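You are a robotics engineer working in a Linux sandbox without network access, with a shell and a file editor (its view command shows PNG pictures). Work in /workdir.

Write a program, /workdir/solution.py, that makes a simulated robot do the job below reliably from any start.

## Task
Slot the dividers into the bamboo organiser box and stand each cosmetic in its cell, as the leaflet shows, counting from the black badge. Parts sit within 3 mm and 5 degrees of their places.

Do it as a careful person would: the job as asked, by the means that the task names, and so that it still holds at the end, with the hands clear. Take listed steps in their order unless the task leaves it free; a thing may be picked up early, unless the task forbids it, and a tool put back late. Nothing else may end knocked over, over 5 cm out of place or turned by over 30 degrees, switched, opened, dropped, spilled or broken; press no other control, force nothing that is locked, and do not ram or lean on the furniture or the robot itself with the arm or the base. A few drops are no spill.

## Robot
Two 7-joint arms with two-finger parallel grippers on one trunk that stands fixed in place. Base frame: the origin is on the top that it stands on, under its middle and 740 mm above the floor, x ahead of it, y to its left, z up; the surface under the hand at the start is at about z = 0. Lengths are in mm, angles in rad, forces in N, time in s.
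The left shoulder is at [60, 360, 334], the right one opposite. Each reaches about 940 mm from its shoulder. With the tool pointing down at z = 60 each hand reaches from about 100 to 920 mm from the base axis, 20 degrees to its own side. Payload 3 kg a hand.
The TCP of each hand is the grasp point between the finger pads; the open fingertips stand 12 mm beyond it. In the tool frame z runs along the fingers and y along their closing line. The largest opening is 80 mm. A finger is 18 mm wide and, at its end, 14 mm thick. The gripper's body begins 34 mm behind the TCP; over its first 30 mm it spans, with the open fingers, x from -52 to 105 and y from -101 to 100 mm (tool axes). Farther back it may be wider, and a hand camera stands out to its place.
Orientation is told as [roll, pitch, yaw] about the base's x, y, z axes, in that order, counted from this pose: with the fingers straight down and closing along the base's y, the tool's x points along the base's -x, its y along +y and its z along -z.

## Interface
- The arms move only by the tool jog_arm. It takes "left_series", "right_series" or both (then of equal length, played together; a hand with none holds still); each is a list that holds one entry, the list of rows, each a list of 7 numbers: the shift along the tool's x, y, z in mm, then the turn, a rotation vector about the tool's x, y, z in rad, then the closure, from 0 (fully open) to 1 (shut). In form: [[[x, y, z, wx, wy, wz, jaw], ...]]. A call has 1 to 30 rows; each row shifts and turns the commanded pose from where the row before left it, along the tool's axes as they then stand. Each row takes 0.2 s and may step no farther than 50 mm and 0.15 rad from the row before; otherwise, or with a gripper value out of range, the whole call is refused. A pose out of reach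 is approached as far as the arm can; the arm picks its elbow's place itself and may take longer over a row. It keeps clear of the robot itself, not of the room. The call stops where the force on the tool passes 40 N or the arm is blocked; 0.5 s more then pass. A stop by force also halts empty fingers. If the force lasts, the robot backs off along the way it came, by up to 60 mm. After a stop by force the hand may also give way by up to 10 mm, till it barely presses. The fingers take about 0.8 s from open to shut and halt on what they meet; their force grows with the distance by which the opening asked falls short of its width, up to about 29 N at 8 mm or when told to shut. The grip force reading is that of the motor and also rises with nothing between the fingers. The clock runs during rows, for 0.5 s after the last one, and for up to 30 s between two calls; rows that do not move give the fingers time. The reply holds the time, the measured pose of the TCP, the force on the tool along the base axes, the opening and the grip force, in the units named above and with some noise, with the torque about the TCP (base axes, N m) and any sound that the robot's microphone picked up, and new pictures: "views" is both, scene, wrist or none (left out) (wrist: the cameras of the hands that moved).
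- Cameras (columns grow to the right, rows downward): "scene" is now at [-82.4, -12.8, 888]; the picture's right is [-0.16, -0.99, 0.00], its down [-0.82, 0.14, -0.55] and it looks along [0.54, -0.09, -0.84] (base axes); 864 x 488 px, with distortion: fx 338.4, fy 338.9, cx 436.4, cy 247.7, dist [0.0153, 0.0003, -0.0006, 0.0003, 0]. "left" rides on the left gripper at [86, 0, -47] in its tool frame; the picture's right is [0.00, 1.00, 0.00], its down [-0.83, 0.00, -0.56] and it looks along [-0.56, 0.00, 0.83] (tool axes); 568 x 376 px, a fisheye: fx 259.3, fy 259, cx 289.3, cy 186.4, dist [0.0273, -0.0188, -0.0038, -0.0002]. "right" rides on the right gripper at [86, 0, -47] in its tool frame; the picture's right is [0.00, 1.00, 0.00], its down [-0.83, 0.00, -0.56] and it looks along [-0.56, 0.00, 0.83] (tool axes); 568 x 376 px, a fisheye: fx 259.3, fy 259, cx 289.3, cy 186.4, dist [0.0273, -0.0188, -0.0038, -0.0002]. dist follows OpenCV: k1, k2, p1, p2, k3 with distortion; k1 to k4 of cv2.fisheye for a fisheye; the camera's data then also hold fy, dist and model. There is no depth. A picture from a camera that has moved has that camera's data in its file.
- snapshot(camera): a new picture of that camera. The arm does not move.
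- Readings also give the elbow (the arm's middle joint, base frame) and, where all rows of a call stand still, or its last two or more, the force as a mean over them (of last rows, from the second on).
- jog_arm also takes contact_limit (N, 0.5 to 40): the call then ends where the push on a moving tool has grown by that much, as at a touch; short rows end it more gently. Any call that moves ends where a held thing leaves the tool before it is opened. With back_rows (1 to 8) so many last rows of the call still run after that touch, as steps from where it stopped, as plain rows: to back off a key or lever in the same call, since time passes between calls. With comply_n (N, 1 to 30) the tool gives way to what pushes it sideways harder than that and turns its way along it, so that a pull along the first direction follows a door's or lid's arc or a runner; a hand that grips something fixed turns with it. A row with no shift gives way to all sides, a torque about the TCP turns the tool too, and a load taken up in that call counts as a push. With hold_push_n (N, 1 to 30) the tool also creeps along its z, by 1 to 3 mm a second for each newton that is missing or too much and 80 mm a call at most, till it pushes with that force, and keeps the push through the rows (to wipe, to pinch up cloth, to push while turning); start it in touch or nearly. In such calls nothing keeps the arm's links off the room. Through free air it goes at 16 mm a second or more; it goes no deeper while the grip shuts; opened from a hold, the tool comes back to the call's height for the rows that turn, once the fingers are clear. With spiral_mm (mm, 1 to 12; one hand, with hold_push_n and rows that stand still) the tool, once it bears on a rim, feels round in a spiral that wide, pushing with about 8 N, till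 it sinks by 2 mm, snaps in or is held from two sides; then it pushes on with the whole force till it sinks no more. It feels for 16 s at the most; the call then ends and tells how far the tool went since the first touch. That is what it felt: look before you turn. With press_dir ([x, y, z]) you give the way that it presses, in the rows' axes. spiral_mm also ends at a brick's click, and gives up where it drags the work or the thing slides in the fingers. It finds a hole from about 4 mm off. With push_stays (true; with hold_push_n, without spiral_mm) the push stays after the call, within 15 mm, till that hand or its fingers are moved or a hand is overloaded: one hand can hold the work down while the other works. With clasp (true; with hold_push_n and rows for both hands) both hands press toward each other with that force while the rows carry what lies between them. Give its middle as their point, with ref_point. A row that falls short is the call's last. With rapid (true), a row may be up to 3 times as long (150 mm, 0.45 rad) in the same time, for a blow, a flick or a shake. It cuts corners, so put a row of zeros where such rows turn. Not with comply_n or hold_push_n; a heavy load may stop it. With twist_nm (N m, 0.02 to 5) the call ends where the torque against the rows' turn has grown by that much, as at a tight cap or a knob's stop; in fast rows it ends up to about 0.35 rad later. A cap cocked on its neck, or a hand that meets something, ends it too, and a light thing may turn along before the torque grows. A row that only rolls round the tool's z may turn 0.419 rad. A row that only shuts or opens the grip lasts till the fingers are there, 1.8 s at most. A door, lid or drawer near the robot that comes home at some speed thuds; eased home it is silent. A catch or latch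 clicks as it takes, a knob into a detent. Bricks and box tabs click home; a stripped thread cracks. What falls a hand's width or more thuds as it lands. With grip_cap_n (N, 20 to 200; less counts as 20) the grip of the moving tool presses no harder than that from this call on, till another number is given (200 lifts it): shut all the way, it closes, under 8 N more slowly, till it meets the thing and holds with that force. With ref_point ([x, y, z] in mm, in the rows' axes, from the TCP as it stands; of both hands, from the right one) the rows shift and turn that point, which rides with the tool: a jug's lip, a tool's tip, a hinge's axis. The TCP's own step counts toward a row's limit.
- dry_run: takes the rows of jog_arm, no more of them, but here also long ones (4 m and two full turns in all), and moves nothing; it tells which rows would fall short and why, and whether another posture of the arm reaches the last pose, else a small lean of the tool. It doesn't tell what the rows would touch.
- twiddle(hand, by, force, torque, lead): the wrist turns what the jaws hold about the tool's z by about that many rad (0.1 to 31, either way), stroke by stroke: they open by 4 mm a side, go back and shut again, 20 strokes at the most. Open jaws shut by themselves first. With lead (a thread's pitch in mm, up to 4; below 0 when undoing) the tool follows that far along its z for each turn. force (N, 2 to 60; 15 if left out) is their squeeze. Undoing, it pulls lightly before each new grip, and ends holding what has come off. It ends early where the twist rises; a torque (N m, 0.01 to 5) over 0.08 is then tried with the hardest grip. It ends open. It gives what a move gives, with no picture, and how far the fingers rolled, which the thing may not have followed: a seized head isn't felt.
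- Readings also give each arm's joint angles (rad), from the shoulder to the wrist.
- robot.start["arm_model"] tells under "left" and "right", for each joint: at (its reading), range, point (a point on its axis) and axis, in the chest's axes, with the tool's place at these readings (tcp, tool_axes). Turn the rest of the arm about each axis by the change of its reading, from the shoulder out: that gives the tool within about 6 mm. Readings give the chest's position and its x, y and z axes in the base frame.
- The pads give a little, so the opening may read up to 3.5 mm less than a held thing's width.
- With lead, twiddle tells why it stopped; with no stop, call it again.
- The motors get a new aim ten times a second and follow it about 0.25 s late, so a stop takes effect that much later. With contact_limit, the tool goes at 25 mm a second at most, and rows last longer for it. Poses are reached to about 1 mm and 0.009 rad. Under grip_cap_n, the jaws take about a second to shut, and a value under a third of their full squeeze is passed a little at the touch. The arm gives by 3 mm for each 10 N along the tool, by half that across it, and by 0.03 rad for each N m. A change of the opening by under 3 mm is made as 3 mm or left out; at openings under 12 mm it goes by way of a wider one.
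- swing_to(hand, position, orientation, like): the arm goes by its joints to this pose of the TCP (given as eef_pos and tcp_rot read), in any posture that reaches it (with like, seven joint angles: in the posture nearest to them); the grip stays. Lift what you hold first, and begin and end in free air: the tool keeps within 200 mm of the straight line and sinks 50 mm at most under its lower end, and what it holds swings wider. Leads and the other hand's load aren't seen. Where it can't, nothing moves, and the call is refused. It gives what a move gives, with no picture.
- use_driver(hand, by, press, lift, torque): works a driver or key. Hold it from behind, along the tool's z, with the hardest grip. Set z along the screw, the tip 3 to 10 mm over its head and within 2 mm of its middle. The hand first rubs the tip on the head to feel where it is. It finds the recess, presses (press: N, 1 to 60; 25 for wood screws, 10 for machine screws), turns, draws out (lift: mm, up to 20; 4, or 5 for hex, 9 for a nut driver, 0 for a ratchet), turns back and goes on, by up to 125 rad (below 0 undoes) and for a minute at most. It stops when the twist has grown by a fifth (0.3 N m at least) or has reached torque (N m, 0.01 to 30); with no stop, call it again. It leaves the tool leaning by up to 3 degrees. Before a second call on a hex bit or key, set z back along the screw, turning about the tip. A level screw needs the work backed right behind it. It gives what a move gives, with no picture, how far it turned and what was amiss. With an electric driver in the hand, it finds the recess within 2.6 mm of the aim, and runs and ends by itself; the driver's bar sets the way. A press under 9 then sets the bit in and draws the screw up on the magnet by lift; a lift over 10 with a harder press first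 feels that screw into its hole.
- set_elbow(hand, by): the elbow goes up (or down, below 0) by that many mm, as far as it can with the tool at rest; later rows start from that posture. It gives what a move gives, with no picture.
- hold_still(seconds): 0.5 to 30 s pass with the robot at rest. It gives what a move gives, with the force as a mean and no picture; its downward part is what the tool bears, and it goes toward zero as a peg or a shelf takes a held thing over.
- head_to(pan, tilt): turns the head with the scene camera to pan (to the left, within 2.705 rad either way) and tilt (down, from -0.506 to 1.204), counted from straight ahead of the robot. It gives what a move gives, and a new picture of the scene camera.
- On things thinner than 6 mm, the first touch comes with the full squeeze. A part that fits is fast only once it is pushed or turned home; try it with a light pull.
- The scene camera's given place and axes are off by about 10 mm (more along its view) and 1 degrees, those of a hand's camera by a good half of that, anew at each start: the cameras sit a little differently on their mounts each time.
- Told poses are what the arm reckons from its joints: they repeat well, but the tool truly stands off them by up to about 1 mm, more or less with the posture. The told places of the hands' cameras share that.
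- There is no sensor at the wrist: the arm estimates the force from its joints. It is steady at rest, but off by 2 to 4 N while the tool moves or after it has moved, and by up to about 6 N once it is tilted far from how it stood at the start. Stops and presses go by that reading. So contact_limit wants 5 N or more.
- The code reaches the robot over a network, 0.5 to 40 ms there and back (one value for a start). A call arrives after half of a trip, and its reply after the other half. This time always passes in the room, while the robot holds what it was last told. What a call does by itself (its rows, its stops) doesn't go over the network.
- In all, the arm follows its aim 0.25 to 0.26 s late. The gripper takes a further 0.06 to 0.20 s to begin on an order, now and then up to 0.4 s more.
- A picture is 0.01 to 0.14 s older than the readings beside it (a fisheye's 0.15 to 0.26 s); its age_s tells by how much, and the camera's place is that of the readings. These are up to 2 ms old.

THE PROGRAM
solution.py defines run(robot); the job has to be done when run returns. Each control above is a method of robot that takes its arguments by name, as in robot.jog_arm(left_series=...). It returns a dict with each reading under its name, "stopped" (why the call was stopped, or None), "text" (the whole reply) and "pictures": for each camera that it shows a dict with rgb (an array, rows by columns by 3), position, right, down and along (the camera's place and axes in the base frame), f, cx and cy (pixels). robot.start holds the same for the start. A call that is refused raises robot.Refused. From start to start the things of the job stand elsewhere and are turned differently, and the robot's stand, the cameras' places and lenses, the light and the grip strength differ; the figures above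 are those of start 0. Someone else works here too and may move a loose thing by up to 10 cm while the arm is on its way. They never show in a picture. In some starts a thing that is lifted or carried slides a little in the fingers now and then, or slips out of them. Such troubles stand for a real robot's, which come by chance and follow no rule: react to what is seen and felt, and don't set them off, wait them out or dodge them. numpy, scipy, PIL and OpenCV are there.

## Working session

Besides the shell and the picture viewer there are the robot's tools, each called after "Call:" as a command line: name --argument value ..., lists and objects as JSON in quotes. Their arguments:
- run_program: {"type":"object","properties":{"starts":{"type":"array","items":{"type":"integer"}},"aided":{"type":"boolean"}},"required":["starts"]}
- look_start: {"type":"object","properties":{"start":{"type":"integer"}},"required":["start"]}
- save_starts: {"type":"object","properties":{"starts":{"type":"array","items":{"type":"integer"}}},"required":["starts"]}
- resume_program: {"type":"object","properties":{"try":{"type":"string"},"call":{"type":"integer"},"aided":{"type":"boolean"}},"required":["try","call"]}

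Start 0 reads:
clock: 0.0
left_eef_pos: [651.1, 217.3, 290.7]
left_tcp_rot: [0.0, 0.0, 0.0]
left_force: [0.0, 0.0, 0.0]
left_wrist_torque: [0.0, 0.0, 0.0]
left_finger_gap: 80.0
left_finger_force: 0.1
left_joint angles: [0.157, 0.218, 0.086, 1.895, -0.021, 1.03, 0.251]
left_elbow: [205.0, 329.9, 625.1]
right_eef_pos: [592.8, -321.8, 359.3]
right_tcp_rot: [0.0, 0.0, 0.0]
right_force: [0.0, 0.0, 0.0]
right_wrist_torque: [0.0, 0.0, 0.0]
right_finger_gap: 80.0
right_finger_force: 0.0
right_joint angles: [0.045, -0.059, 0.026, 2.068, 0.002, 1.133, 0.072]
right_elbow: [123.0, -355.0, 653.8]
chest position: [0.0, -0.1, 334.1]
chest axes: [[1.0, 0.0, 0.0], [0.0, 1.0, 0.0], [0.0, 0.0, 1.0]]
head pan, tilt: [-0.164, 0.988]
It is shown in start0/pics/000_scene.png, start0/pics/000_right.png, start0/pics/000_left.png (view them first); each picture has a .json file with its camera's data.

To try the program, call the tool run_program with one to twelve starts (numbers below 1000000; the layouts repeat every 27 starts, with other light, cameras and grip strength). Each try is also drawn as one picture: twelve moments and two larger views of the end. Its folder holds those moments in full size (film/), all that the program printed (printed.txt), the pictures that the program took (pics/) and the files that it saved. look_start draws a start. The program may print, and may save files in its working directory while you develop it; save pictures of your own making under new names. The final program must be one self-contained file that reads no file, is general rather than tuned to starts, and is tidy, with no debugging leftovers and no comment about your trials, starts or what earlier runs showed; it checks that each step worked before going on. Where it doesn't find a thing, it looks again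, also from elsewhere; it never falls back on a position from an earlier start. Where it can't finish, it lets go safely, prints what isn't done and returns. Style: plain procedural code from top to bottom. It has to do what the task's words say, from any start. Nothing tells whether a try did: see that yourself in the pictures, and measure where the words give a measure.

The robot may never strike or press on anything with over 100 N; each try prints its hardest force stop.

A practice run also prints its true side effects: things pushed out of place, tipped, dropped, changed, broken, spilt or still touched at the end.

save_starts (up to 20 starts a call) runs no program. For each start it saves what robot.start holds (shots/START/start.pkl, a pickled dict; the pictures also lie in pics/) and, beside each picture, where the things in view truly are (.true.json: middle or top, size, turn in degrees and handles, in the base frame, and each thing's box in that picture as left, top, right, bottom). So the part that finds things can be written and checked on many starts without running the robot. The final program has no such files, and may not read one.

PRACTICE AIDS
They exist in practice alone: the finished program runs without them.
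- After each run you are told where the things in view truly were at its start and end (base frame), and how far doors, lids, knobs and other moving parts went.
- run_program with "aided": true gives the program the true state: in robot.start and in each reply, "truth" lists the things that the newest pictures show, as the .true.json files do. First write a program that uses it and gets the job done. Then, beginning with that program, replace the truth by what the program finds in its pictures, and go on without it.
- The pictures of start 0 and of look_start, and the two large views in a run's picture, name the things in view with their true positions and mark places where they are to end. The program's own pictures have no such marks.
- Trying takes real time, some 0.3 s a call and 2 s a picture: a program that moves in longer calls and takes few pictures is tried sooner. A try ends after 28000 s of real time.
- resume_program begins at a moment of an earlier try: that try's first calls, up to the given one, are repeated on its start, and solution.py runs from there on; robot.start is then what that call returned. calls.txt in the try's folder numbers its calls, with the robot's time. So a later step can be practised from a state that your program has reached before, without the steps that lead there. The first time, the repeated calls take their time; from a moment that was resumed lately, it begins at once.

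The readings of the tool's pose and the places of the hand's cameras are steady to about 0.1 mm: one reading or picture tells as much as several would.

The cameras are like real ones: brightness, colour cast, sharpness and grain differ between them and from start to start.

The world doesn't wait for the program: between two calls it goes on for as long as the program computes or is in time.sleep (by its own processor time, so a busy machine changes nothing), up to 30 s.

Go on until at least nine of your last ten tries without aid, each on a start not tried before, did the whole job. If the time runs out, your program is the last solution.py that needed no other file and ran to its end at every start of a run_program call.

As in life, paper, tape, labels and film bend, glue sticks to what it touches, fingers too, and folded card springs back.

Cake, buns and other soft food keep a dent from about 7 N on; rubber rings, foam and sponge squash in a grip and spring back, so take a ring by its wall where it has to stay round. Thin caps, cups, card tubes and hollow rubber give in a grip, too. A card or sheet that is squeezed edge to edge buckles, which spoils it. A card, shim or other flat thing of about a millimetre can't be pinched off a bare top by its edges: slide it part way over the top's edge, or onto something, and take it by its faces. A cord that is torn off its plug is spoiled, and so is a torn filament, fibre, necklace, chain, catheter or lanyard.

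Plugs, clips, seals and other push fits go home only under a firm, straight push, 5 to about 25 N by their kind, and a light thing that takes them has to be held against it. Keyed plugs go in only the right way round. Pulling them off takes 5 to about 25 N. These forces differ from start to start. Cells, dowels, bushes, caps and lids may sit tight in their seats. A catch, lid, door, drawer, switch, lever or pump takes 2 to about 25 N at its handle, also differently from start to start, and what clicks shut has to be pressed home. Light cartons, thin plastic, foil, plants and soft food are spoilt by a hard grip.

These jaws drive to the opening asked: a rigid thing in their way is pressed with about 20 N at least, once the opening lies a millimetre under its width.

```bash
cd /workdir; ls -laR . | head -50; for f in start0/pics/*.json; do echo $f; cat $f; echo; done; nproc; free -g; python3 -c "import cv2, scipy, numpy; print(cv2.__version__, scipy.__version__, numpy.__version__)"
```

```text
.:
total 16
drwxr-xr-x  4 agent agent 4096 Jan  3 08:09 .
drwxr-xr-x 22 root  root  4096 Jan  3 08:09 ..
drwxr-xr-x  2 agent agent 4096 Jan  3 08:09 pics
drwxr-xr-x  3 agent agent 4096 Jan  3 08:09 start0

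./pics:
total 8
drwxr-xr-x 2 agent agent 4096 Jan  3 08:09 .
drwxr-xr-x 4 agent agent 4096 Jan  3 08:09 ..

./start0:
total 12
drwxr-xr-x 3 agent agent 4096 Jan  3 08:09 .
drwxr-xr-x 4 agent agent 4096 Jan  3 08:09 ..
drwxr-xr-x 2 agent agent 4096 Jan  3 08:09 pics

./start0/pics:
total 1216
drwxr-xr-x 2 agent agent   4096 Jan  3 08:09 .
drwxr-xr-x 3 agent agent   4096 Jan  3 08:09 ..
-rw-r--r-- 1 agent agent    270 Jan  1  1970 000_left.json
-rw-r--r-- 1 agent agent 304104 Jan  1  1970 000_left.png
-rw-r--r-- 1 agent agent    272 Jan  1  1970 000_right.json
-rw-r--r-- 1 agent agent 338296 Jan  1  1970 000_right.png
-rw-r--r-- 1 agent agent    274 Jan  1  1970 000_scene.json
-rw-r--r-- 1 agent agent 573998 Jan  1  1970 000_scene.png
start0/pics/000_left.json
{"position": [566.0, 218.8, 337.7], "right": [0.0004, 1.0, 0.0007], "down": [0.8277, -0.0007, 0.5611], "along": [0.5611, 0.0003, -0.8277], "f": 259.3, "cx": 289.3, "cy": 186.4, "fy": 259.0, "dist": [0.0273, -0.0188, -0.0038, -0.0002], "model": "fisheye", "age_s": 0.194}
start0/pics/000_right.json
{"position": [506.2, -321.0, 407.0], "right": [0.0008, 1.0, 0.0001], "down": [0.8276, -0.0007, 0.5612], "along": [0.5612, -0.0004, -0.8276], "f": 259.3, "cx": 289.3, "cy": 186.4, "fy": 259.0, "dist": [0.0273, -0.0188, -0.0038, -0.0002], "model": "fisheye", "age_s": 0.221}
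start0/pics/000_scene.json
{"position": [-82.4, -12.8, 888.0], "right": [-0.1637, -0.9865, 0.0], "down": [-0.8238, 0.1367, -0.5501], "along": [0.5427, -0.0901, -0.8351], "f": 338.4, "cx": 436.4, "cy": 247.7, "fy": 338.9, "dist": [0.0153, 0.0003, -0.0006, 0.0003, 0], "model": "radial", "age_s": 0.122}
2
               total        used        free      shared  buff/cache   available
Mem:               3           0           3           0           0           3
Swap:              0           0           0
4.12.0 1.16.1 2.3.5
```

View /workdir/start0/pics/000_scene.png

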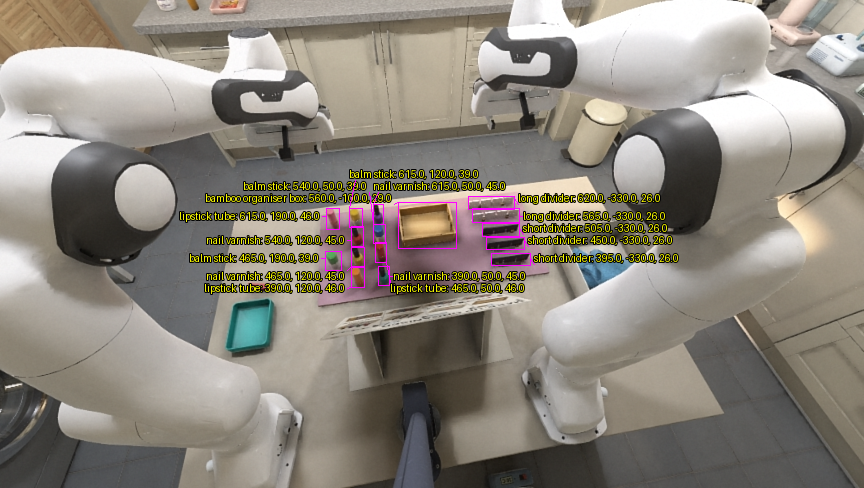

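View /workdir/start0/pics/000_right.png

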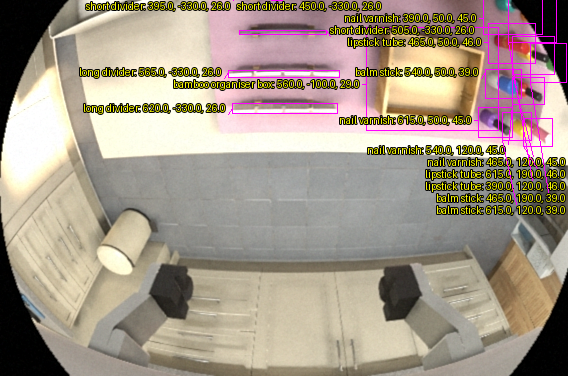

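View /workdir/start0/pics/000_left.png

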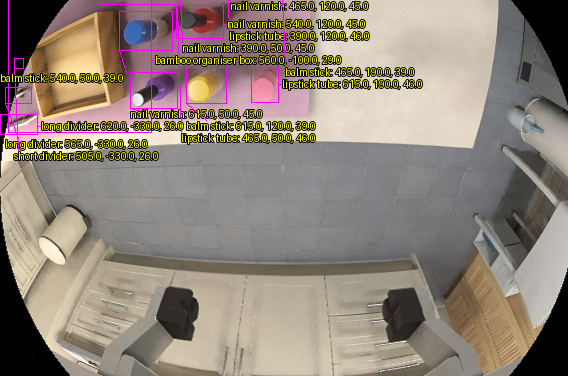

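Call:
save_starts --starts '[0,1,2,3,4,5,6,7,8,9,10,11,12,13]'

```text
shots/0: start.pkl, pics/000_scene.true.json, pics/000_right.true.json, pics/000_left.true.json
shots/1: start.pkl, pics/000_scene.true.json, pics/000_right.true.json, pics/000_left.true.json
shots/2: start.pkl, pics/000_scene.true.json, pics/000_right.true.json, pics/000_left.true.json
shots/3: start.pkl, pics/000_scene.true.json, pics/000_right.true.json, pics/000_left.true.json
shots/4: start.pkl, pics/000_scene.true.json, pics/000_right.true.json, pics/000_left.true.json
shots/5: start.pkl, pics/000_scene.true.json, pics/000_right.true.json, pics/000_left.true.json
shots/6: start.pkl, pics/000_scene.true.json, pics/000_right.true.json, pics/000_left.true.json
shots/7: start.pkl, pics/000_scene.true.json, pics/000_right.true.json, pics/000_left.true.json
shots/8: start.pkl, pics/000_scene.true.json, pics/000_right.true.json, pics/000_left.true.json
shots/9: start.pkl, pics/000_scene.true.json, pics/000_right.true.json, pics/000_left.true.json
shots/10: start.pkl, pics/000_scene.true.json, pics/000_right.true.json, pics/000_left.true.json
shots/11: start.pkl, pics/000_scene.true.json, pics/000_right.true.json, pics/000_left.true.json
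shots/12: start.pkl, pics/000_scene.true.json, pics/000_right.true.json, pics/000_left.true.json
shots/13: start.pkl, pics/000_scene.true.json, pics/000_right.true.json, pics/000_left.true.json
```

Call:
look_start --start 1

```text
clock: 0.0
left_eef_pos: [541.7, 279.1, 334.1]
left_tcp_rot: [0.0, 0.0, 0.0]
left_force: [0.0, 0.0, 0.0]
left_wrist_torque: [0.0, 0.0, 0.0]
left_finger_gap: 80.1
left_finger_force: 0.0
left_joint angles: [0.101, -0.176, 0.061, 2.265, 0.012, 1.052, 0.155]
left_elbow: [85.0, 352.1, 660.1]
right_eef_pos: [557.9, -169.8, 283.5]
right_tcp_rot: [0.0, 0.0, 0.0]
right_force: [0.0, 0.0, 0.0]
right_wrist_torque: [0.0, 0.0, 0.0]
right_finger_gap: 80.1
right_finger_force: 0.0
right_joint angles: [0.283, 0.01, 0.082, 2.187, -0.002, 0.944, 0.365]
right_elbow: [139.9, -330.0, 649.0]
chest position: [-0.0, 0.0, 334.0]
chest axes: [[1.0, -0.0002, 0.0], [0.0002, 1.0, 0.0], [0.0, 0.0, 1.0]]
head pan, tilt: [-0.07, 1.033]
pictures: runs/002_start1/pics/000_scene.png, runs/002_start1/pics/000_right.png, runs/002_start1/pics/000_left.png
```

```bash
cd /workdir; ls -R shots/0 runs; cat shots/0/pics/000_scene.true.json; python3 -c "
import pickle
d=pickle.load(open('shots/0/start.pkl','rb'))
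for k,v in d.items():
    if k=='pictures':
        for c,p in v.items(): print(c,{a:(b if a!='rgb' else b.shape) for a,b in p.items()})
    else: print(k,repr(v))
"
```

```text
runs:
002_start1

runs/002_start1:
pics

runs/002_start1/pics:
000_left.json
000_left.png
000_right.json
000_right.png
000_scene.json
000_scene.png

shots/0:
pics
start.pkl

shots/0/pics:
000_left.json
000_left.png
000_left.true.json
000_right.json
000_right.png
000_right.true.json
000_scene.json
000_scene.png
000_scene.true.json
{"time_s": 0.0, "things": [{"name": "bamboo organiser box", "centre": [560.0, -100.0, 29.0], "size": [168.0, 128.0, 42.0], "yaw": 90.0, "tilt": 0, "foot_top_z": [8.0, 50.0], "box": [398, 202, 456, 248]}, {"name": "long divider", "centre": [620.0, -330.0, 26.0], "size": [155.0, 4.0, 36.0], "yaw": 90.0, "tilt": 0, "foot_top_z": [8.0, 44.0], "box": [468, 196, 514, 209]}, {"name": "long divider", "centre": [565.0, -330.0, 26.0], "size": [155.0, 4.0, 36.0], "yaw": 90.0, "tilt": 0, "foot_top_z": [8.0, 44.0], "box": [472, 208, 519, 222]}, {"name": "short divider", "centre": [505.0, -330.0, 26.0], "size": [115.0, 4.0, 36.0], "yaw": 90.0, "tilt": 0, "foot_top_z": [8.0, 44.0], "box": [482, 223, 519, 236]}, {"name": "short divider", "centre": [450.0, -330.0, 26.0], "size": [115.0, 4.0, 36.0], "yaw": 90.0, "tilt": 0, "foot_top_z": [8.0, 44.0], "box": [486, 237, 524, 249]}, {"name": "short divider", "centre": [395.0, -330.0, 26.0], "size": [115.0, 4.0, 36.0], "yaw": 90.0, "tilt": 0, "foot_top_z": [8.0, 44.0], "box": [491, 253, 530, 265]}, {"name": "nail varnish", "centre": [540.0, 120.0, 45.0], "size": [30.0, 30.0, 74.0], "yaw": 90.0, "tilt": 0, "foot_top_z": [8.0, 82.0], "box": [351, 226, 363, 246]}, {"name": "nail varnish", "centre": [390.0, 50.0, 45.0], "size": [30.0, 30.0, 74.0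], "yaw": 90.0, "tilt": 0, "foot_top_z": [8.0, 82.0], "box": [378, 266, 389, 285]}, {"name": "nail varnish", "centre": [615.0, 50.0, 45.0], "size": [30.0, 30.0, 74.0], "yaw": 90.0, "tilt": 0, "foot_top_z": [8.0, 82.0], "box": [373, 204, 383, 224]}, {"name": "nail varnish", "centre": [465.0, 120.0, 45.0], "size": [30.0, 30.0, 74.0], "yaw": 90.0, "tilt": 0, "foot_top_z": [8.0, 82.0], "box": [351, 247, 364, 266]}, {"name": "lipstick tube", "centre": [615.0, 190.0, 46.0], "size": [24.0, 24.0, 76.0], "yaw": 90.0, "tilt": 0, "foot_top_z": [8.0, 84.0], "box": [326, 208, 339, 229]}, {"name": "lipstick tube", "centre": [465.0, 50.0, 46.0], "size": [24.0, 24.0, 76.0], "yaw": 90.0, "tilt": 0, "foot_top_z": [8.0, 84.0], "box": [375, 242, 386, 262]}, {"name": "lipstick tube", "centre": [390.0, 120.0, 46.0], "size": [24.0, 24.0, 76.0], "yaw": 90.0, "tilt": 0, "foot_top_z": [8.0, 84.0], "box": [351, 267, 364, 287]}, {"name": "balm stick", "centre": [465.0, 190.0, 39.0], "size": [29.0, 29.0, 62.0], "yaw": 90.0, "tilt": 0, "foot_top_z": [8.0, 70.0], "box": [325, 251, 341, 270]}, {"name": "balm stick", "centre": [540.0, 50.0, 39.0], "size": [29.0, 29.0, 62.0], "yaw": 90.0, "tilt": 0, "foot_top_z": [8.0, 70.0], "box": [373, 224, 385, 243]}, {"name": "balm stick", "centre": [615.0, 120.0, 39.0], "size": [29.0, 29.0, 62.0], "yaw": 90.0, "tilt": 0, "foot_top_z": [8.0, 70.0], "box": [349, 208, 362, 227]}]}stopped None
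text 'clock: 0.0\nleft_eef_pos: [651.1, 217.3, 290.7]\nleft_tcp_rot: [0.0, 0.0, 0.0]\nleft_force: [0.0, 0.0, 0.0]\nleft_wrist_torque: [0.0, 0.0, 0.0]\nleft_finger_gap: 80.0\nleft_finger_force: 0.1\nleft_joint angles: [0.157, 0.218, 0.086, 1.895, -0.021, 1.03, 0.251]\nleft_elbow: [205.0, 329.9, 625.1]\nright_eef_pos: [592.8, -321.8, 359.3]\nright_tcp_rot: [0.0, 0.0, 0.0]\nright_force: [0.0, 0.0, 0.0]\nright_wrist_torque: [0.0, 0.0, 0.0]\nright_finger_gap: 80.0\nright_finger_force: 0.0\nright_joint angles: [0.045, -0.059, 0.026, 2.068, 0.002, 1.133, 0.072]\nright_elbow: [123.0, -355.0, 653.8]\nchest position: [0.0, -0.1, 334.1]\nchest axes: [[1.0, 0.0, 0.0], [0.0, 1.0, 0.0], [0.0, 0.0, 1.0]]\nhead pan, tilt: [-0.164, 0.988]'
clock 0.0
left_eef_pos [651.1, 217.3, 290.7]
left_tcp_rot [0.0, 0.0, 0.0]
left_force [0.0, 0.0, 0.0]
left_wrist_torque [0.0, 0.0, 0.0]
left_finger_gap 80.0
left_finger_force 0.1
left_joint angles [0.157, 0.218, 0.086, 1.895, -0.021, 1.03, 0.251]
left_elbow [205.0, 329.9, 625.1]
right_eef_pos [592.8, -321.8, 359.3]
right_tcp_rot [0.0, 0.0, 0.0]
right_force [0.0, 0.0, 0.0]
right_wrist_torque [0.0, 0.0, 0.0]
right_finger_gap 80.0
right_finger_force 0.0
right_joint angles [0.045, -0.059, 0.026, 2.068, 0.002, 1.133, 0.072]
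right_elbow [123.0, -355.0, 653.8]
chest position [0.0, -0.1, 334.1]
chest axes [[1.0, 0.0, 0.0], [0.0, 1.0, 0.0], [0.0, 0.0, 1.0]]
head pan, tilt [-0.164, 0.988]
scene {'position': array([-82.4, -12.8, 888. ]), 'right': array([-0.1637, -0.9865,  0.    ]), 'down': array([-0.8238,  0.1367, -0.5501]), 'along': array([ 0.5427, -0.0901, -0.8351]), 'f': 338.4, 'cx': 436.4, 'cy': 247.7, 'fy': 338.9, 'dist': array([ 0.0153,  0.0003, -0.0006,  0.0003,  0.    ]), 'model': 'radial', 'age_s': 0.122, 'rgb': (488, 864, 3)}
right {'position': array([ 506.2, -321. ,  407. ]), 'right': array([8.e-04, 1.e+00, 1.e-04]), 'down': array([ 8.276e-01, -7.000e-04,  5.612e-01]), 'along': array([ 5.612e-01, -4.000e-04, -8.276e-01]), 'f': 259.3, 'cx': 289.3, 'cy': 186.4, 'fy': 259.0, 'dist': array([ 0.0273, -0.0188, -0.0038, -0.0002]), 'model': 'fisheye', 'age_s': 0.221, 'rgb': (376, 568, 3)}
left {'position': array([566. , 218.8, 337.7]), 'right': array([4.e-04, 1.e+00, 7.e-04]), 'down': array([ 8.277e-01, -7.000e-04,  5.611e-01]), 'along': array([ 5.611e-01,  3.000e-04, -8.277e-01]), 'f': 259.3, 'cx': 289.3, 'cy': 186.4, 'fy': 259.0, 'dist': array([ 0.0273, -0.0188, -0.0038, -0.0002]), 'model': 'fisheye', 'age_s': 0.194, 'rgb': (376, 568, 3)}
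arm_model {'left': {'at': [0.15743, 0.21729, 0.08465, 1.89578, -0.02129, 1.02922, 0.25098], 'range': [[-2.86234, 2.86234], [-1.72788, 1.72788], [-2.86234, 2.86234], [0.10472, 3.03687], [-2.86234, 2.86234], [-0.57596, 3.12414], [-3.64774, 2.07694]], 'point': [[60.0, 360.0, 0.0], [60.0, 360.0, 0.0], [127.3, 349.3, 308.6], [205.5, 329.8, 290.9], [565.8, 239.2, 163.6], [565.8, 239.2, 163.6], [651.1, 217.3, 56.6]], 'axis': [[0.0, 0.0, -1.0], [0.1568, 0.9876, 0.0], [-0.213, 0.0338, -0.9765], [0.2378, 0.9711, -0.0182], [-0.83, 0.213, 0.5154], [0.2485, 0.9686, 0.0], [0.0, 0.0, 1.0]], 'slides': [False, False, False, False, False, False, False], 'tcp': [651.1, 217.3, -43.4], 'tool_axes': [[-1.0, 0.0002, 0.0], [0.0002, 1.0, 0.0], [0.0, 0.0, -1.0]]}, 'right': {'at': [0.0459, -0.06004, 0.02531, 2.06891, 0.0014, 1.13254, 0.07103], 'range': [[-2.86234, 2.86234], [-1.72788, 1.72788], [-2.86234, 2.86234], [0.10472, 3.03687], [-2.86234, 2.86234], [-0.57596, 3.12414], [-3.64774, 2.07694]], 'point': [[60.0, -360.0, 0.0], [60.0, -360.0, 0.0], [41.1, -360.9, 315.5], [123.2, -355.0, 320.4], [505.0, -327.9, 232.2], [505.0, -327.9, 232.2], [592.8, -321.7, 125.2]], 'axis': [[0.0, 0.0, 1.0], [-0.0459, 0.9989, 0.0], [-0.0599, -0.0028, 0.9982], [-0.0711, 0.9975, -0.0015], [0.9033, 0.0638, -0.4243], [-0.0705, 0.9975, -0.0003], [0.0001, -0.0002, -1.0]], 'slides': [False, False, False, False, False, False, False], 'tcp': [592.8, -321.8, 25.2], 'tool_axes': [[-1.0, 0.0004, -0.0001], [0.0004, 1.0, -0.0002], [0.0001, -0.0002, -1.0]]}}
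```

View /workdir/runs/002_start1/pics/000_scene.png

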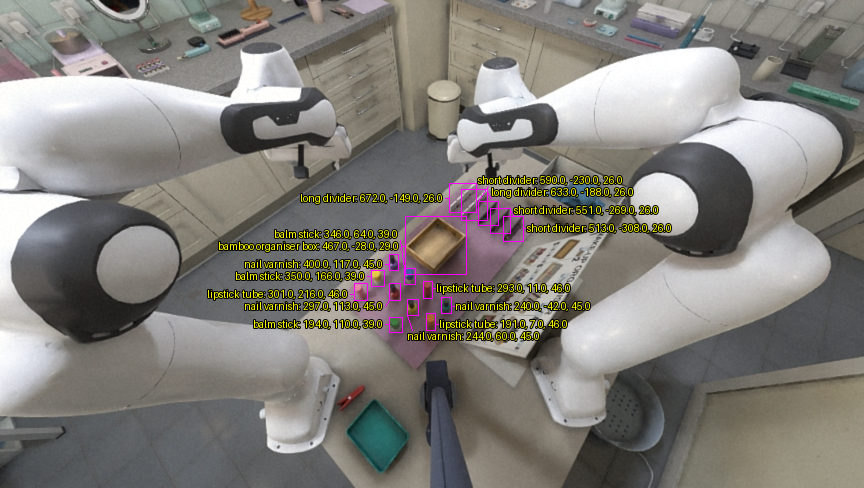

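Call:
save_starts --starts '[14,15,16,17,18,19,20,21,22,23,24,25,26]'

```text
shots/14: start.pkl, pics/000_scene.true.json, pics/000_right.true.json, pics/000_left.true.json
shots/15: start.pkl, pics/000_scene.true.json, pics/000_right.true.json, pics/000_left.true.json
shots/16: start.pkl, pics/000_scene.true.json, pics/000_right.true.json, pics/000_left.true.json
shots/17: start.pkl, pics/000_scene.true.json, pics/000_right.true.json, pics/000_left.true.json
shots/18: start.pkl, pics/000_scene.true.json, pics/000_right.true.json, pics/000_left.true.json
shots/19: start.pkl, pics/000_scene.true.json, pics/000_right.true.json, pics/000_left.true.json
shots/20: start.pkl, pics/000_scene.true.json, pics/000_right.true.json, pics/000_left.true.json
shots/21: start.pkl, pics/000_scene.true.json, pics/000_right.true.json, pics/000_left.true.json
shots/22: start.pkl, pics/000_scene.true.json, pics/000_right.true.json, pics/000_left.true.json
shots/23: start.pkl, pics/000_scene.true.json, pics/000_right.true.json, pics/000_left.true.json
shots/24: start.pkl, pics/000_scene.true.json, pics/000_right.true.json, pics/000_left.true.json
shots/25: start.pkl, pics/000_scene.true.json, pics/000_right.true.json, pics/000_left.true.json
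shots/26: start.pkl, pics/000_scene.true.json, pics/000_right.true.json, pics/000_left.true.json
```

```bash
cd /workdir; mkdir -p dev; cat > dev/over.py <<'E'
import json,pickle,numpy as np,cv2
for s in range(27):
    T={}
    for c in ['scene','left','right']:
        for t in json.load(open(f'shots/{s}/pics/000_{c}.true.json'))['things']:
            T[(t['name'],tuple(t['centre']))]=t
    T=list(T.values())
    b=[t for t in T if 'box' in t['name']][0]
    d=[t for t in T if 'divider' in t['name']]
    from collections import Counter
    print(s,b['centre'],b['size'],b['yaw'],dict(Counter((t['name'][:5],tuple(int(x) for x in t['size'])) for t in T if t is not b)), d[0]['yaw'])
ims=[]
for s in range(27):
    d=pickle.load(open(f'shots/{s}/start.pkl','rb'))
    im=d['pictures']['scene']['rgb'][130:430,220:660,::-1].copy()
    cv2.putText(im,str(s),(5,20),0,0.7,(0,255,255),2)
    ims.append(im)
for k in range(3):
    g=np.vstack([np.hstack(ims[k*9+r*3:k*9+r*3+3]) for r in range(3)])
    cv2.imwrite(f'dev/over{k}.png',g)
E
python3 dev/over.py
```

```text
0 [560.0, -100.0, 29.0] [168.0, 128.0, 42.0] 90.0 {('long ', (155, 4, 36)): 2, ('short', (115, 4, 36)): 3, ('nail ', (30, 30, 74)): 4, ('lipst', (24, 24, 76)): 3, ('balm ', (29, 29, 62)): 3} 90.0
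1 [467.0, -28.0, 29.0] [168.0, 128.0, 42.0] 135.0 {('long ', (155, 4, 36)): 2, ('short', (115, 4, 36)): 3, ('nail ', (30, 30, 74)): 4, ('lipst', (24, 24, 76)): 3, ('balm ', (29, 29, 62)): 3} 135.0
2 [560.0, -100.0, 29.0] [168.0, 128.0, 42.0] 90.0 {('long ', (155, 4, 36)): 2, ('short', (115, 4, 36)): 3, ('nail ', (30, 30, 74)): 4, ('lipst', (24, 24, 76)): 3, ('balm ', (29, 29, 62)): 3} 90.0
3 [560.0, -100.0, 29.0] [168.0, 128.0, 42.0] 90.0 {('long ', (155, 4, 36)): 2, ('short', (115, 4, 36)): 3, ('nail ', (30, 30, 74)): 4, ('lipst', (24, 24, 76)): 3, ('balm ', (29, 29, 62)): 3} 90.0
4 [560.0, -100.0, 29.0] [168.0, 128.0, 42.0] 90.0 {('long ', (155, 4, 36)): 2, ('short', (115, 4, 36)): 3, ('nail ', (30, 30, 74)): 4, ('lipst', (24, 24, 76)): 3, ('balm ', (29, 29, 62)): 3} 90.0
5 [560.0, -100.0, 29.0] [168.0, 128.0, 42.0] 90.0 {('long ', (155, 4, 36)): 2, ('short', (115, 4, 36)): 3, ('nail ', (30, 30, 74)): 4, ('lipst', (24, 24, 76)): 3, ('balm ', (29, 29, 62)): 3} 90.0
6 [560.0, -100.0, 29.0] [168.0, 128.0, 42.0] 90.0 {('long ', (155, 4, 36)): 2, ('short', (115, 4, 36)): 3, ('nail ', (30, 30, 74)): 4, ('lipst', (24, 24, 76)): 3, ('balm ', (29, 29, 62)): 3} 90.0
7 [467.0, -28.0, 29.0] [168.0, 128.0, 42.0] 135.0 {('long ', (155, 4, 36)): 2, ('short', (115, 4, 36)): 3, ('nail ', (30, 30, 74)): 4, ('lipst', (24, 24, 76)): 3, ('balm ', (29, 29, 62)): 3} 135.0
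8 [467.0, -28.0, 29.0] [168.0, 128.0, 42.0] 135.0 {('long ', (155, 4, 36)): 2, ('short', (115, 4, 36)): 3, ('nail ', (30, 30, 74)): 4, ('lipst', (24, 24, 76)): 3, ('balm ', (29, 29, 62)): 3} 135.0
9 [560.0, -100.0, 29.0] [168.0, 128.0, 42.0] 90.0 {('long ', (155, 4, 36)): 2, ('short', (115, 4, 36)): 3, ('nail ', (30, 30, 74)): 4, ('lipst', (24, 24, 76)): 3, ('balm ', (29, 29, 62)): 3} 90.0
10 [560.0, -100.0, 29.0] [168.0, 128.0, 42.0] 90.0 {('long ', (155, 4, 36)): 2, ('short', (115, 4, 36)): 3, ('nail ', (30, 30, 74)): 4, ('lipst', (24, 24, 76)): 3, ('balm ', (29, 29, 62)): 3} 90.0
11 [560.0, -100.0, 29.0] [168.0, 128.0, 42.0] 90.0 {('long ', (155, 4, 36)): 2, ('short', (115, 4, 36)): 3, ('nail ', (30, 30, 74)): 4, ('lipst', (24, 24, 76)): 3, ('balm ', (29, 29, 62)): 3} 90.0
12 [560.0, -100.0, 29.0] [168.0, 128.0, 42.0] 90.0 {('long ', (155, 4, 36)): 2, ('short', (115, 4, 36)): 3, ('nail ', (30, 30, 74)): 4, ('lipst', (24, 24, 76)): 3, ('balm ', (29, 29, 62)): 3} 90.0
13 [560.0, -100.0, 29.0] [168.0, 128.0, 42.0] 90.0 {('long ', (155, 4, 36)): 2, ('short', (115, 4, 36)): 3, ('nail ', (30, 30, 74)): 4, ('lipst', (24, 24, 76)): 3, ('balm ', (29, 29, 62)): 3} 90.0
14 [560.0, -100.0, 29.0] [168.0, 128.0, 42.0] 90.0 {('long ', (155, 4, 36)): 2, ('short', (115, 4, 36)): 3, ('nail ', (30, 30, 74)): 4, ('lipst', (24, 24, 76)): 3, ('balm ', (29, 29, 62)): 3} 90.0
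15 [560.0, -100.0, 29.0] [168.0, 128.0, 42.0] 90.0 {('long ', (155, 4, 36)): 2, ('short', (115, 4, 36)): 3, ('nail ', (30, 30, 74)): 4, ('lipst', (24, 24, 76)): 3, ('balm ', (29, 29, 62)): 3} 90.0
16 [560.0, -100.0, 29.0] [168.0, 128.0, 42.0] 90.0 {('long ', (155, 4, 36)): 2, ('short', (115, 4, 36)): 3, ('nail ', (30, 30, 74)): 4, ('lipst', (24, 24, 76)): 3, ('balm ', (29, 29, 62)): 3} 90.0
17 [560.0, -100.0, 29.0] [168.0, 128.0, 42.0] 90.0 {('long ', (155, 4, 36)): 2, ('short', (115, 4, 36)): 3, ('nail ', (30, 30, 74)): 4, ('lipst', (24, 24, 76)): 3, ('balm ', (29, 29, 62)): 3} 90.0
18 [560.0, -100.0, 29.0] [168.0, 128.0, 42.0] 90.0 {('long ', (155, 4, 36)): 2, ('short', (115, 4, 36)): 3, ('nail ', (30, 30, 74)): 4, ('lipst', (24, 24, 76)): 3, ('balm ', (29, 29, 62)): 3} 90.0
19 [560.0, -100.0, 29.0] [168.0, 128.0, 42.0] 90.0 {('long ', (155, 4, 36)): 2, ('short', (115, 4, 36)): 3, ('nail ', (30, 30, 74)): 4, ('lipst', (24, 24, 76)): 3, ('balm ', (29, 29, 62)): 3} 90.0
20 [560.0, -100.0, 29.0] [168.0, 128.0, 42.0] 90.0 {('long ', (155, 4, 36)): 2, ('short', (115, 4, 36)): 3, ('nail ', (30, 30, 74)): 4, ('lipst', (24, 24, 76)): 3, ('balm ', (29, 29, 62)): 3} 90.0
21 [560.0, -100.0, 29.0] [168.0, 128.0, 42.0] 90.0 {('long ', (155, 4, 36)): 2, ('short', (115, 4, 36)): 3, ('nail ', (30, 30, 74)): 4, ('lipst', (24, 24, 76)): 3, ('balm ', (29, 29, 62)): 3} 90.0
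22 [560.0, -100.0, 29.0] [168.0, 128.0, 42.0] 90.0 {('long ', (155, 4, 36)): 2, ('short', (115, 4, 36)): 3, ('nail ', (30, 30, 74)): 4, ('lipst', (24, 24, 76)): 3, ('balm ', (29, 29, 62)): 3} 90.0
23 [560.0, -100.0, 29.0] [168.0, 128.0, 42.0] 90.0 {('long ', (155, 4, 36)): 2, ('short', (115, 4, 36)): 3, ('nail ', (30, 30, 74)): 4, ('lipst', (24, 24, 76)): 3, ('balm ', (29, 29, 62)): 3} 90.0
24 [560.0, -100.0, 29.0] [168.0, 128.0, 42.0] 90.0 {('long ', (155, 4, 36)): 2, ('short', (115, 4, 36)): 3, ('nail ', (30, 30, 74)): 4, ('lipst', (24, 24, 76)): 3, ('balm ', (29, 29, 62)): 3} 90.0
25 [560.0, -100.0, 29.0] [168.0, 128.0, 42.0] 90.0 {('long ', (155, 4, 36)): 2, ('short', (115, 4, 36)): 3, ('nail ', (30, 30, 74)): 4, ('lipst', (24, 24, 76)): 3, ('balm ', (29, 29, 62)): 3} 90.0
26 [560.0, -100.0, 29.0] [168.0, 128.0, 42.0] 90.0 {('long ', (155, 4, 36)): 2, ('short', (115, 4, 36)): 3, ('nail ', (30, 30, 74)): 4, ('lipst', (24, 24, 76)): 3, ('balm ', (29, 29, 62)): 3} 90.0
```

View /workdir/dev/over0.png

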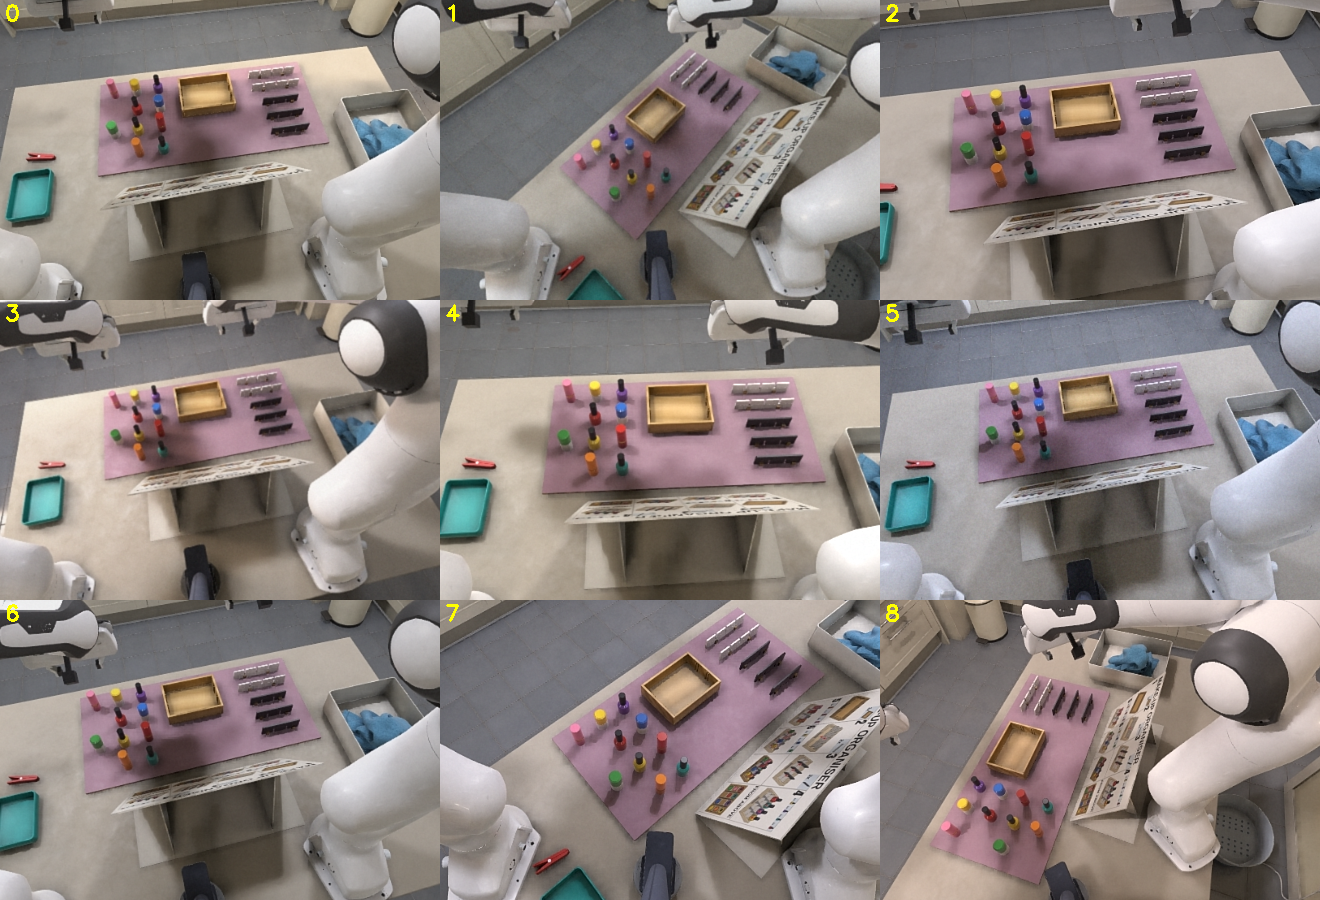

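View /workdir/dev/over1.png

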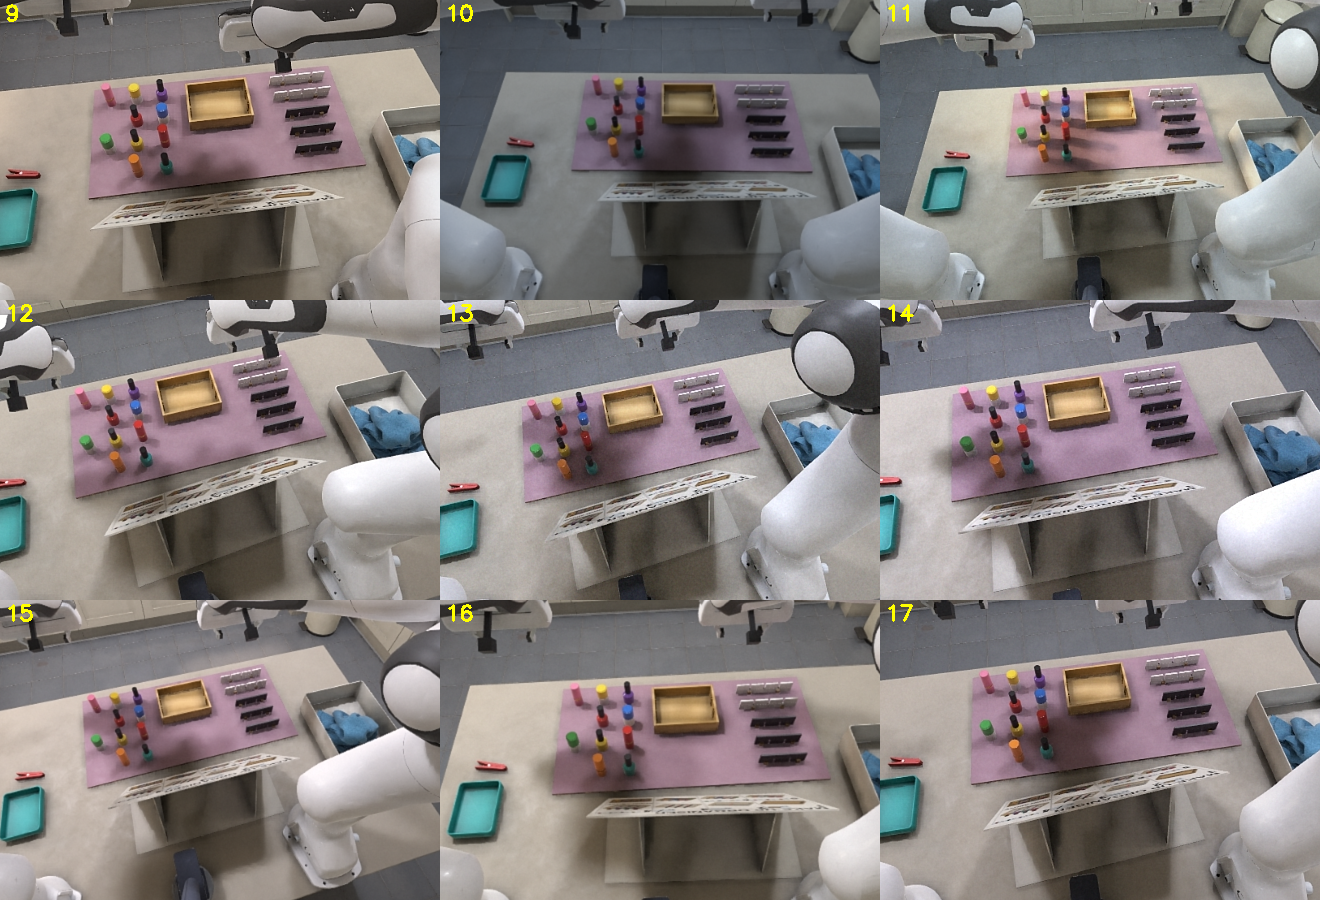

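View /workdir/dev/over2.png

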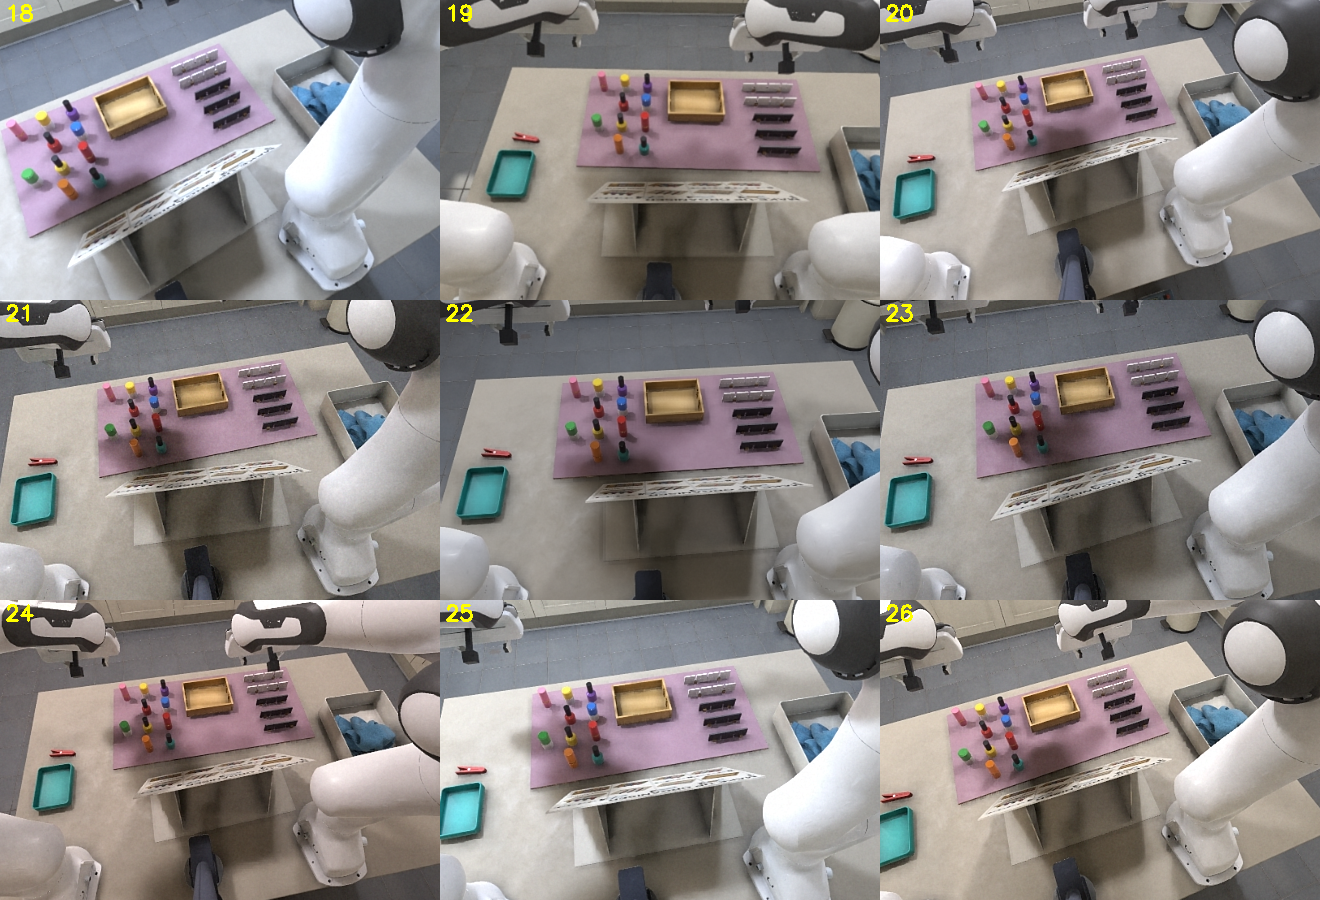

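```bash
cd /workdir; cat > dev/lib0.py <<'E'
import numpy as np, cv2, pickle
from scipy.spatial.transform import Rotation as Rot
DOWN = np.diag([-1.0, 1.0, -1.0])
S = {}
def ori(yaw=0.0, pitch=0.0, roll=0.0):
    return Rot.from_euler('xyz', [roll, pitch, yaw]).as_matrix() @ DOWN
def pose(r, hand):
    return np.array(r[hand + '_eef_pos'], float), Rot.from_euler('xyz', r[hand + '_tcp_rot']).as_matrix() @ DOWN
def rows_to(p0, R0, p1, R1, jaw, step=40.0, turn=0.13):
    w = Rot.from_matrix(R0.T @ R1).as_rotvec()
    n = max(1, int(np.ceil(np.linalg.norm(p1 - p0) / step)), int(np.ceil(np.linalg.norm(w) / turn)))
    rows = []; R = R0
    for i in range(n):
        rows.append([*map(float, R.T @ (p1 - p0) / n), *map(float, w / n), float(jaw)])
        R = R @ Rot.from_rotvec(w / n).as_matrix()
    return rows
def move(robot, hand, p, R, jaw=0.0, step=40.0, **kw):
    p0, R0 = pose(S['r'], hand)
    rows = rows_to(p0, R0, np.array(p, float), R, jaw, step)
    for i in range(0, len(rows), 30):
        S['r'] = robot.jog_arm(**{hand + '_series': [rows[i:i + 30]]}, **kw)
    q, Q = pose(S['r'], hand)
    print(hand, np.round(p, 1), 'err', np.round(q - p, 2), np.round(Rot.from_matrix(Q @ R.T).as_rotvec(), 4), S['r']['stopped'], S['r'][hand + '_joint angles'], S['r'][hand+'_force'], S['r']['clock'])
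    return S['r']
E
cat dev/lib0.py > solution.py; cat >> solution.py <<'E'
def run(robot):
    S['r'] = robot.start
    out = []
    def shot(h):
        r = robot.snapshot(camera=h); out.append(r); return r
    move(robot, 'left', [500, 420, 350], ori())
    move(robot, 'right', [560, -100, 200], ori())
    r = shot('right'); print(r['text']); print(r.keys())
    move(robot, 'right', [560, -100, 100], ori()); shot('right')
    move(robot, 'right', [620, -100, 180], ori(0, 0.55)); shot('right')
    move(robot, 'right', [560, -100, 110], ori(np.pi/2)); shot('right')
    move(robot, 'right', [560, -100, 110], ori(np.pi-0.01)); shot('right')
    move(robot, 'right', [560, -330, 110], ori(np.pi-0.01)); shot('right')
    move(robot, 'right', [450, -330, 100], ori(np.pi-0.01)); shot('right')
    move(robot, 'right', [480, -100, 280], ori(np.pi-0.01)); shot('right')
    move(robot, 'right', [450, -100, 250], ori(np.pi-0.01, -0.5)); shot('right')
    move(robot, 'right', [380, -100, 230], ori(np.pi-0.01, -0.5)); shot('right')
    print(S['r']['text'])
    pickle.dump(out, open('out.pkl', 'wb'))
E
```

```text
(no output)
```

Call:
run_program --starts '[0]' --aided true

```text
start 0: the program ran to its end; ended at 21 s after 21 calls; force stops 0; side effects: none; picture: runs/004_start0/film.png
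truly, at the start (base frame, mm): bamboo organiser box middle [560.0, -100.0, 29.0], turned 90.0 degrees; long divider middle [620.0, -330.0, 26.0], turned 90.0 degrees; long divider middle [565.0, -330.0, 26.0], turned 90.0 degrees; short divider middle [505.0, -330.0, 26.0], turned 90.0 degrees; short divider middle [450.0, -330.0, 26.0], turned 90.0 degrees; short divider middle [395.0, -330.0, 26.0], turned 90.0 degrees; nail varnish middle [540.0, 120.0, 45.0], turned 90.0 degrees; nail varnish middle [390.0, 50.0, 45.0], turned 90.0 degrees; nail varnish middle [615.0, 50.0, 45.0], turned 90.0 degrees; nail varnish middle [465.0, 120.0, 45.0], turned 90.0 degrees; lipstick tube middle [615.0, 190.0, 46.0], turned 90.0 degrees; lipstick tube middle [465.0, 50.0, 46.0], turned 90.0 degrees; lipstick tube middle [390.0, 120.0, 46.0], turned 90.0 degrees; balm stick middle [465.0, 190.0, 39.0], turned 90.0 degrees; balm stick middle [540.0, 50.0, 39.0], turned 90.0 degrees; balm stick middle [615.0, 120.0, 39.0], turned 90.0 degrees
truly, at the end (base frame, mm): bamboo organiser box middle [560.0, -100.0, 29.0], turned 90.0 degrees; long divider middle [620.0, -330.0, 26.0], turned 90.0 degrees; long divider middle [565.0, -330.0, 26.0], turned 90.0 degrees; short divider middle [505.0, -330.0, 26.0], turned 90.0 degrees; short divider middle [450.0, -330.0, 26.0], turned 90.0 degrees; short divider middle [395.0, -330.0, 26.0], turned 90.0 degrees; nail varnish middle [540.0, 120.0, 45.0], turned 90.0 degrees; nail varnish middle [390.0, 50.0, 45.0], turned 90.0 degrees; nail varnish middle [615.0, 50.0, 45.0], turned 90.0 degrees; nail varnish middle [465.0, 120.0, 45.0], turned 90.0 degrees; lipstick tube middle [615.0, 190.0, 46.0], turned 90.0 degrees; lipstick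 tube middle [465.0, 50.0, 46.0], turned 90.0 degrees; lipstick tube middle [390.0, 120.0, 46.0], turned 90.0 degrees; balm stick middle [465.0, 190.0, 39.0], turned 90.0 degrees; balm stick middle [540.0, 50.0, 39.0], turned 90.0 degrees; balm stick middle [615.0, 120.0, 39.0], turned 90.0 degrees
left [500 420 350] err [ 0.8 -0.2  0.5] [0. 0. 0.] None [-0.026, -0.325, -0.101, 2.37, -0.037, 1.096, -0.106] [0.9, 0.2, -0.4] 2.7
right [ 560 -100  200] err [-0.3  0.2 -0.4] [-0.003  0.    -0.002] None [0.271, 0.223, 0.213, 2.152, -0.07, 0.775, 0.531] [1.5, 0.3, -0.1] 4.6
taken
dict_keys(['stopped', 'text', 'taken', 'truth', 'pictures'])
right [ 560 -100  100] err [0.8 0.9 0.3] [0. 0. 0.] None [0.297, 0.424, 0.178, 2.166, -0.136, 0.562, 0.576] [2.3, 0.1, -0.5] 5.8
right [ 620 -100  180] err [-0.6 -0.7  1. ] [0.0017 0.     0.004 ] None [0.192, 0.712, 0.241, 1.401, 0.056, 1.552, 0.396] [2.5, 2.1, -1.9] 7.3
right [ 560 -100  110] err [-0.2 -0.3 -1. ] [-0.003  -0.      0.0022] None [0.021, 0.442, 0.449, 2.162, -0.335, 0.606, -0.862] [2.4, 0.3, -0.1] 10.5
right [ 560 -100  110] err [0.3 0.1 0.4] [ 0.002   0.004  -0.0026] None [-0.257, 0.531, 0.728, 2.142, -0.567, 0.67, -2.267] [2.9, 0.3, -1.6] 13.4
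right [ 560 -330  110] err [-0.5 -0.5 -0.6] [ 0.007  -0.0001 -0.0036] None [-0.733, 0.365, 0.744, 2.379, -0.475, 0.539, -2.737] [-0.1, 1.0, 0.1] 15.2
right [ 450 -330  100] err [-0.6  0.8 -0.7] [-0.0031 -0.009  -0.0056] None [-0.887, 0.108, 0.904, 2.752, -0.283, 0.326, -2.845] [3.3, 1.2, 0.2] 16.4
right [ 480 -100  280] err [-0.6  0.7 -0.2] [-0.005   0.002   0.0014] None [-0.691, -0.278, 1.213, 2.313, 0.316, 0.956, -2.812] [0.6, 0.0, -0.9] 18.5
right [ 450 -100  250] err [ 0.4  0.1 -0.1] [-0.     -0.001   0.0104] None [-0.668, 0.325, 1.229, 2.108, -0.028, 1.344, -2.52] [-0.3, 1.3, -0.2] 19.9
right [ 380 -100  230] err [-0.1  0.   0.2] [-0.     -0.003  -0.0076] None [-1.159, 0.14, 1.74, 2.349, 0.157, 1.23, -2.595] [3.6, -0.5, 0.3] 21.0
clock: 21.0
left_eef_pos: [500.6, 419.9, 350.3]
left_tcp_rot: [0.0, 0.0, 0.0]
left_force: [1.3, 1.0, 0.6]
left_wrist_torque: [-0.28, 0.11, -0.07]
left_finger_gap: 80.0
left_finger_force: 0.0
left_joint angles: [-0.028, -0.326, -0.101, 2.37, -0.037, 1.096, -0.106]
left_elbow: [35.9, 368.0, 660.0]
right_eef_pos: [379.9, -100.0, 230.2]
right_tcp_rot: [0.0, -0.497, 3.124]
right_force: [3.6, -0.5, 0.3]
right_wrist_torque: [0.28, 0.24, -0.13]
right_finger_gap: 80.0
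right_finger_force: 0.2
right_joint angles: [-1.159, 0.14, 1.74, 2.349, 0.157, 1.23, -2.595]
right_elbow: [147.0, -355.0, 648.9]
right joints allow a turn about the tool's z of: [4.712, -1.92]
chest position: [0.0, 0.0, 334.1]
chest axes: [[1.0, 0.0, 0.0], [0.0, 1.0, 0.0], [0.0, 0.0, 1.0]]
head pan, tilt: [-0.164, 0.988]
```

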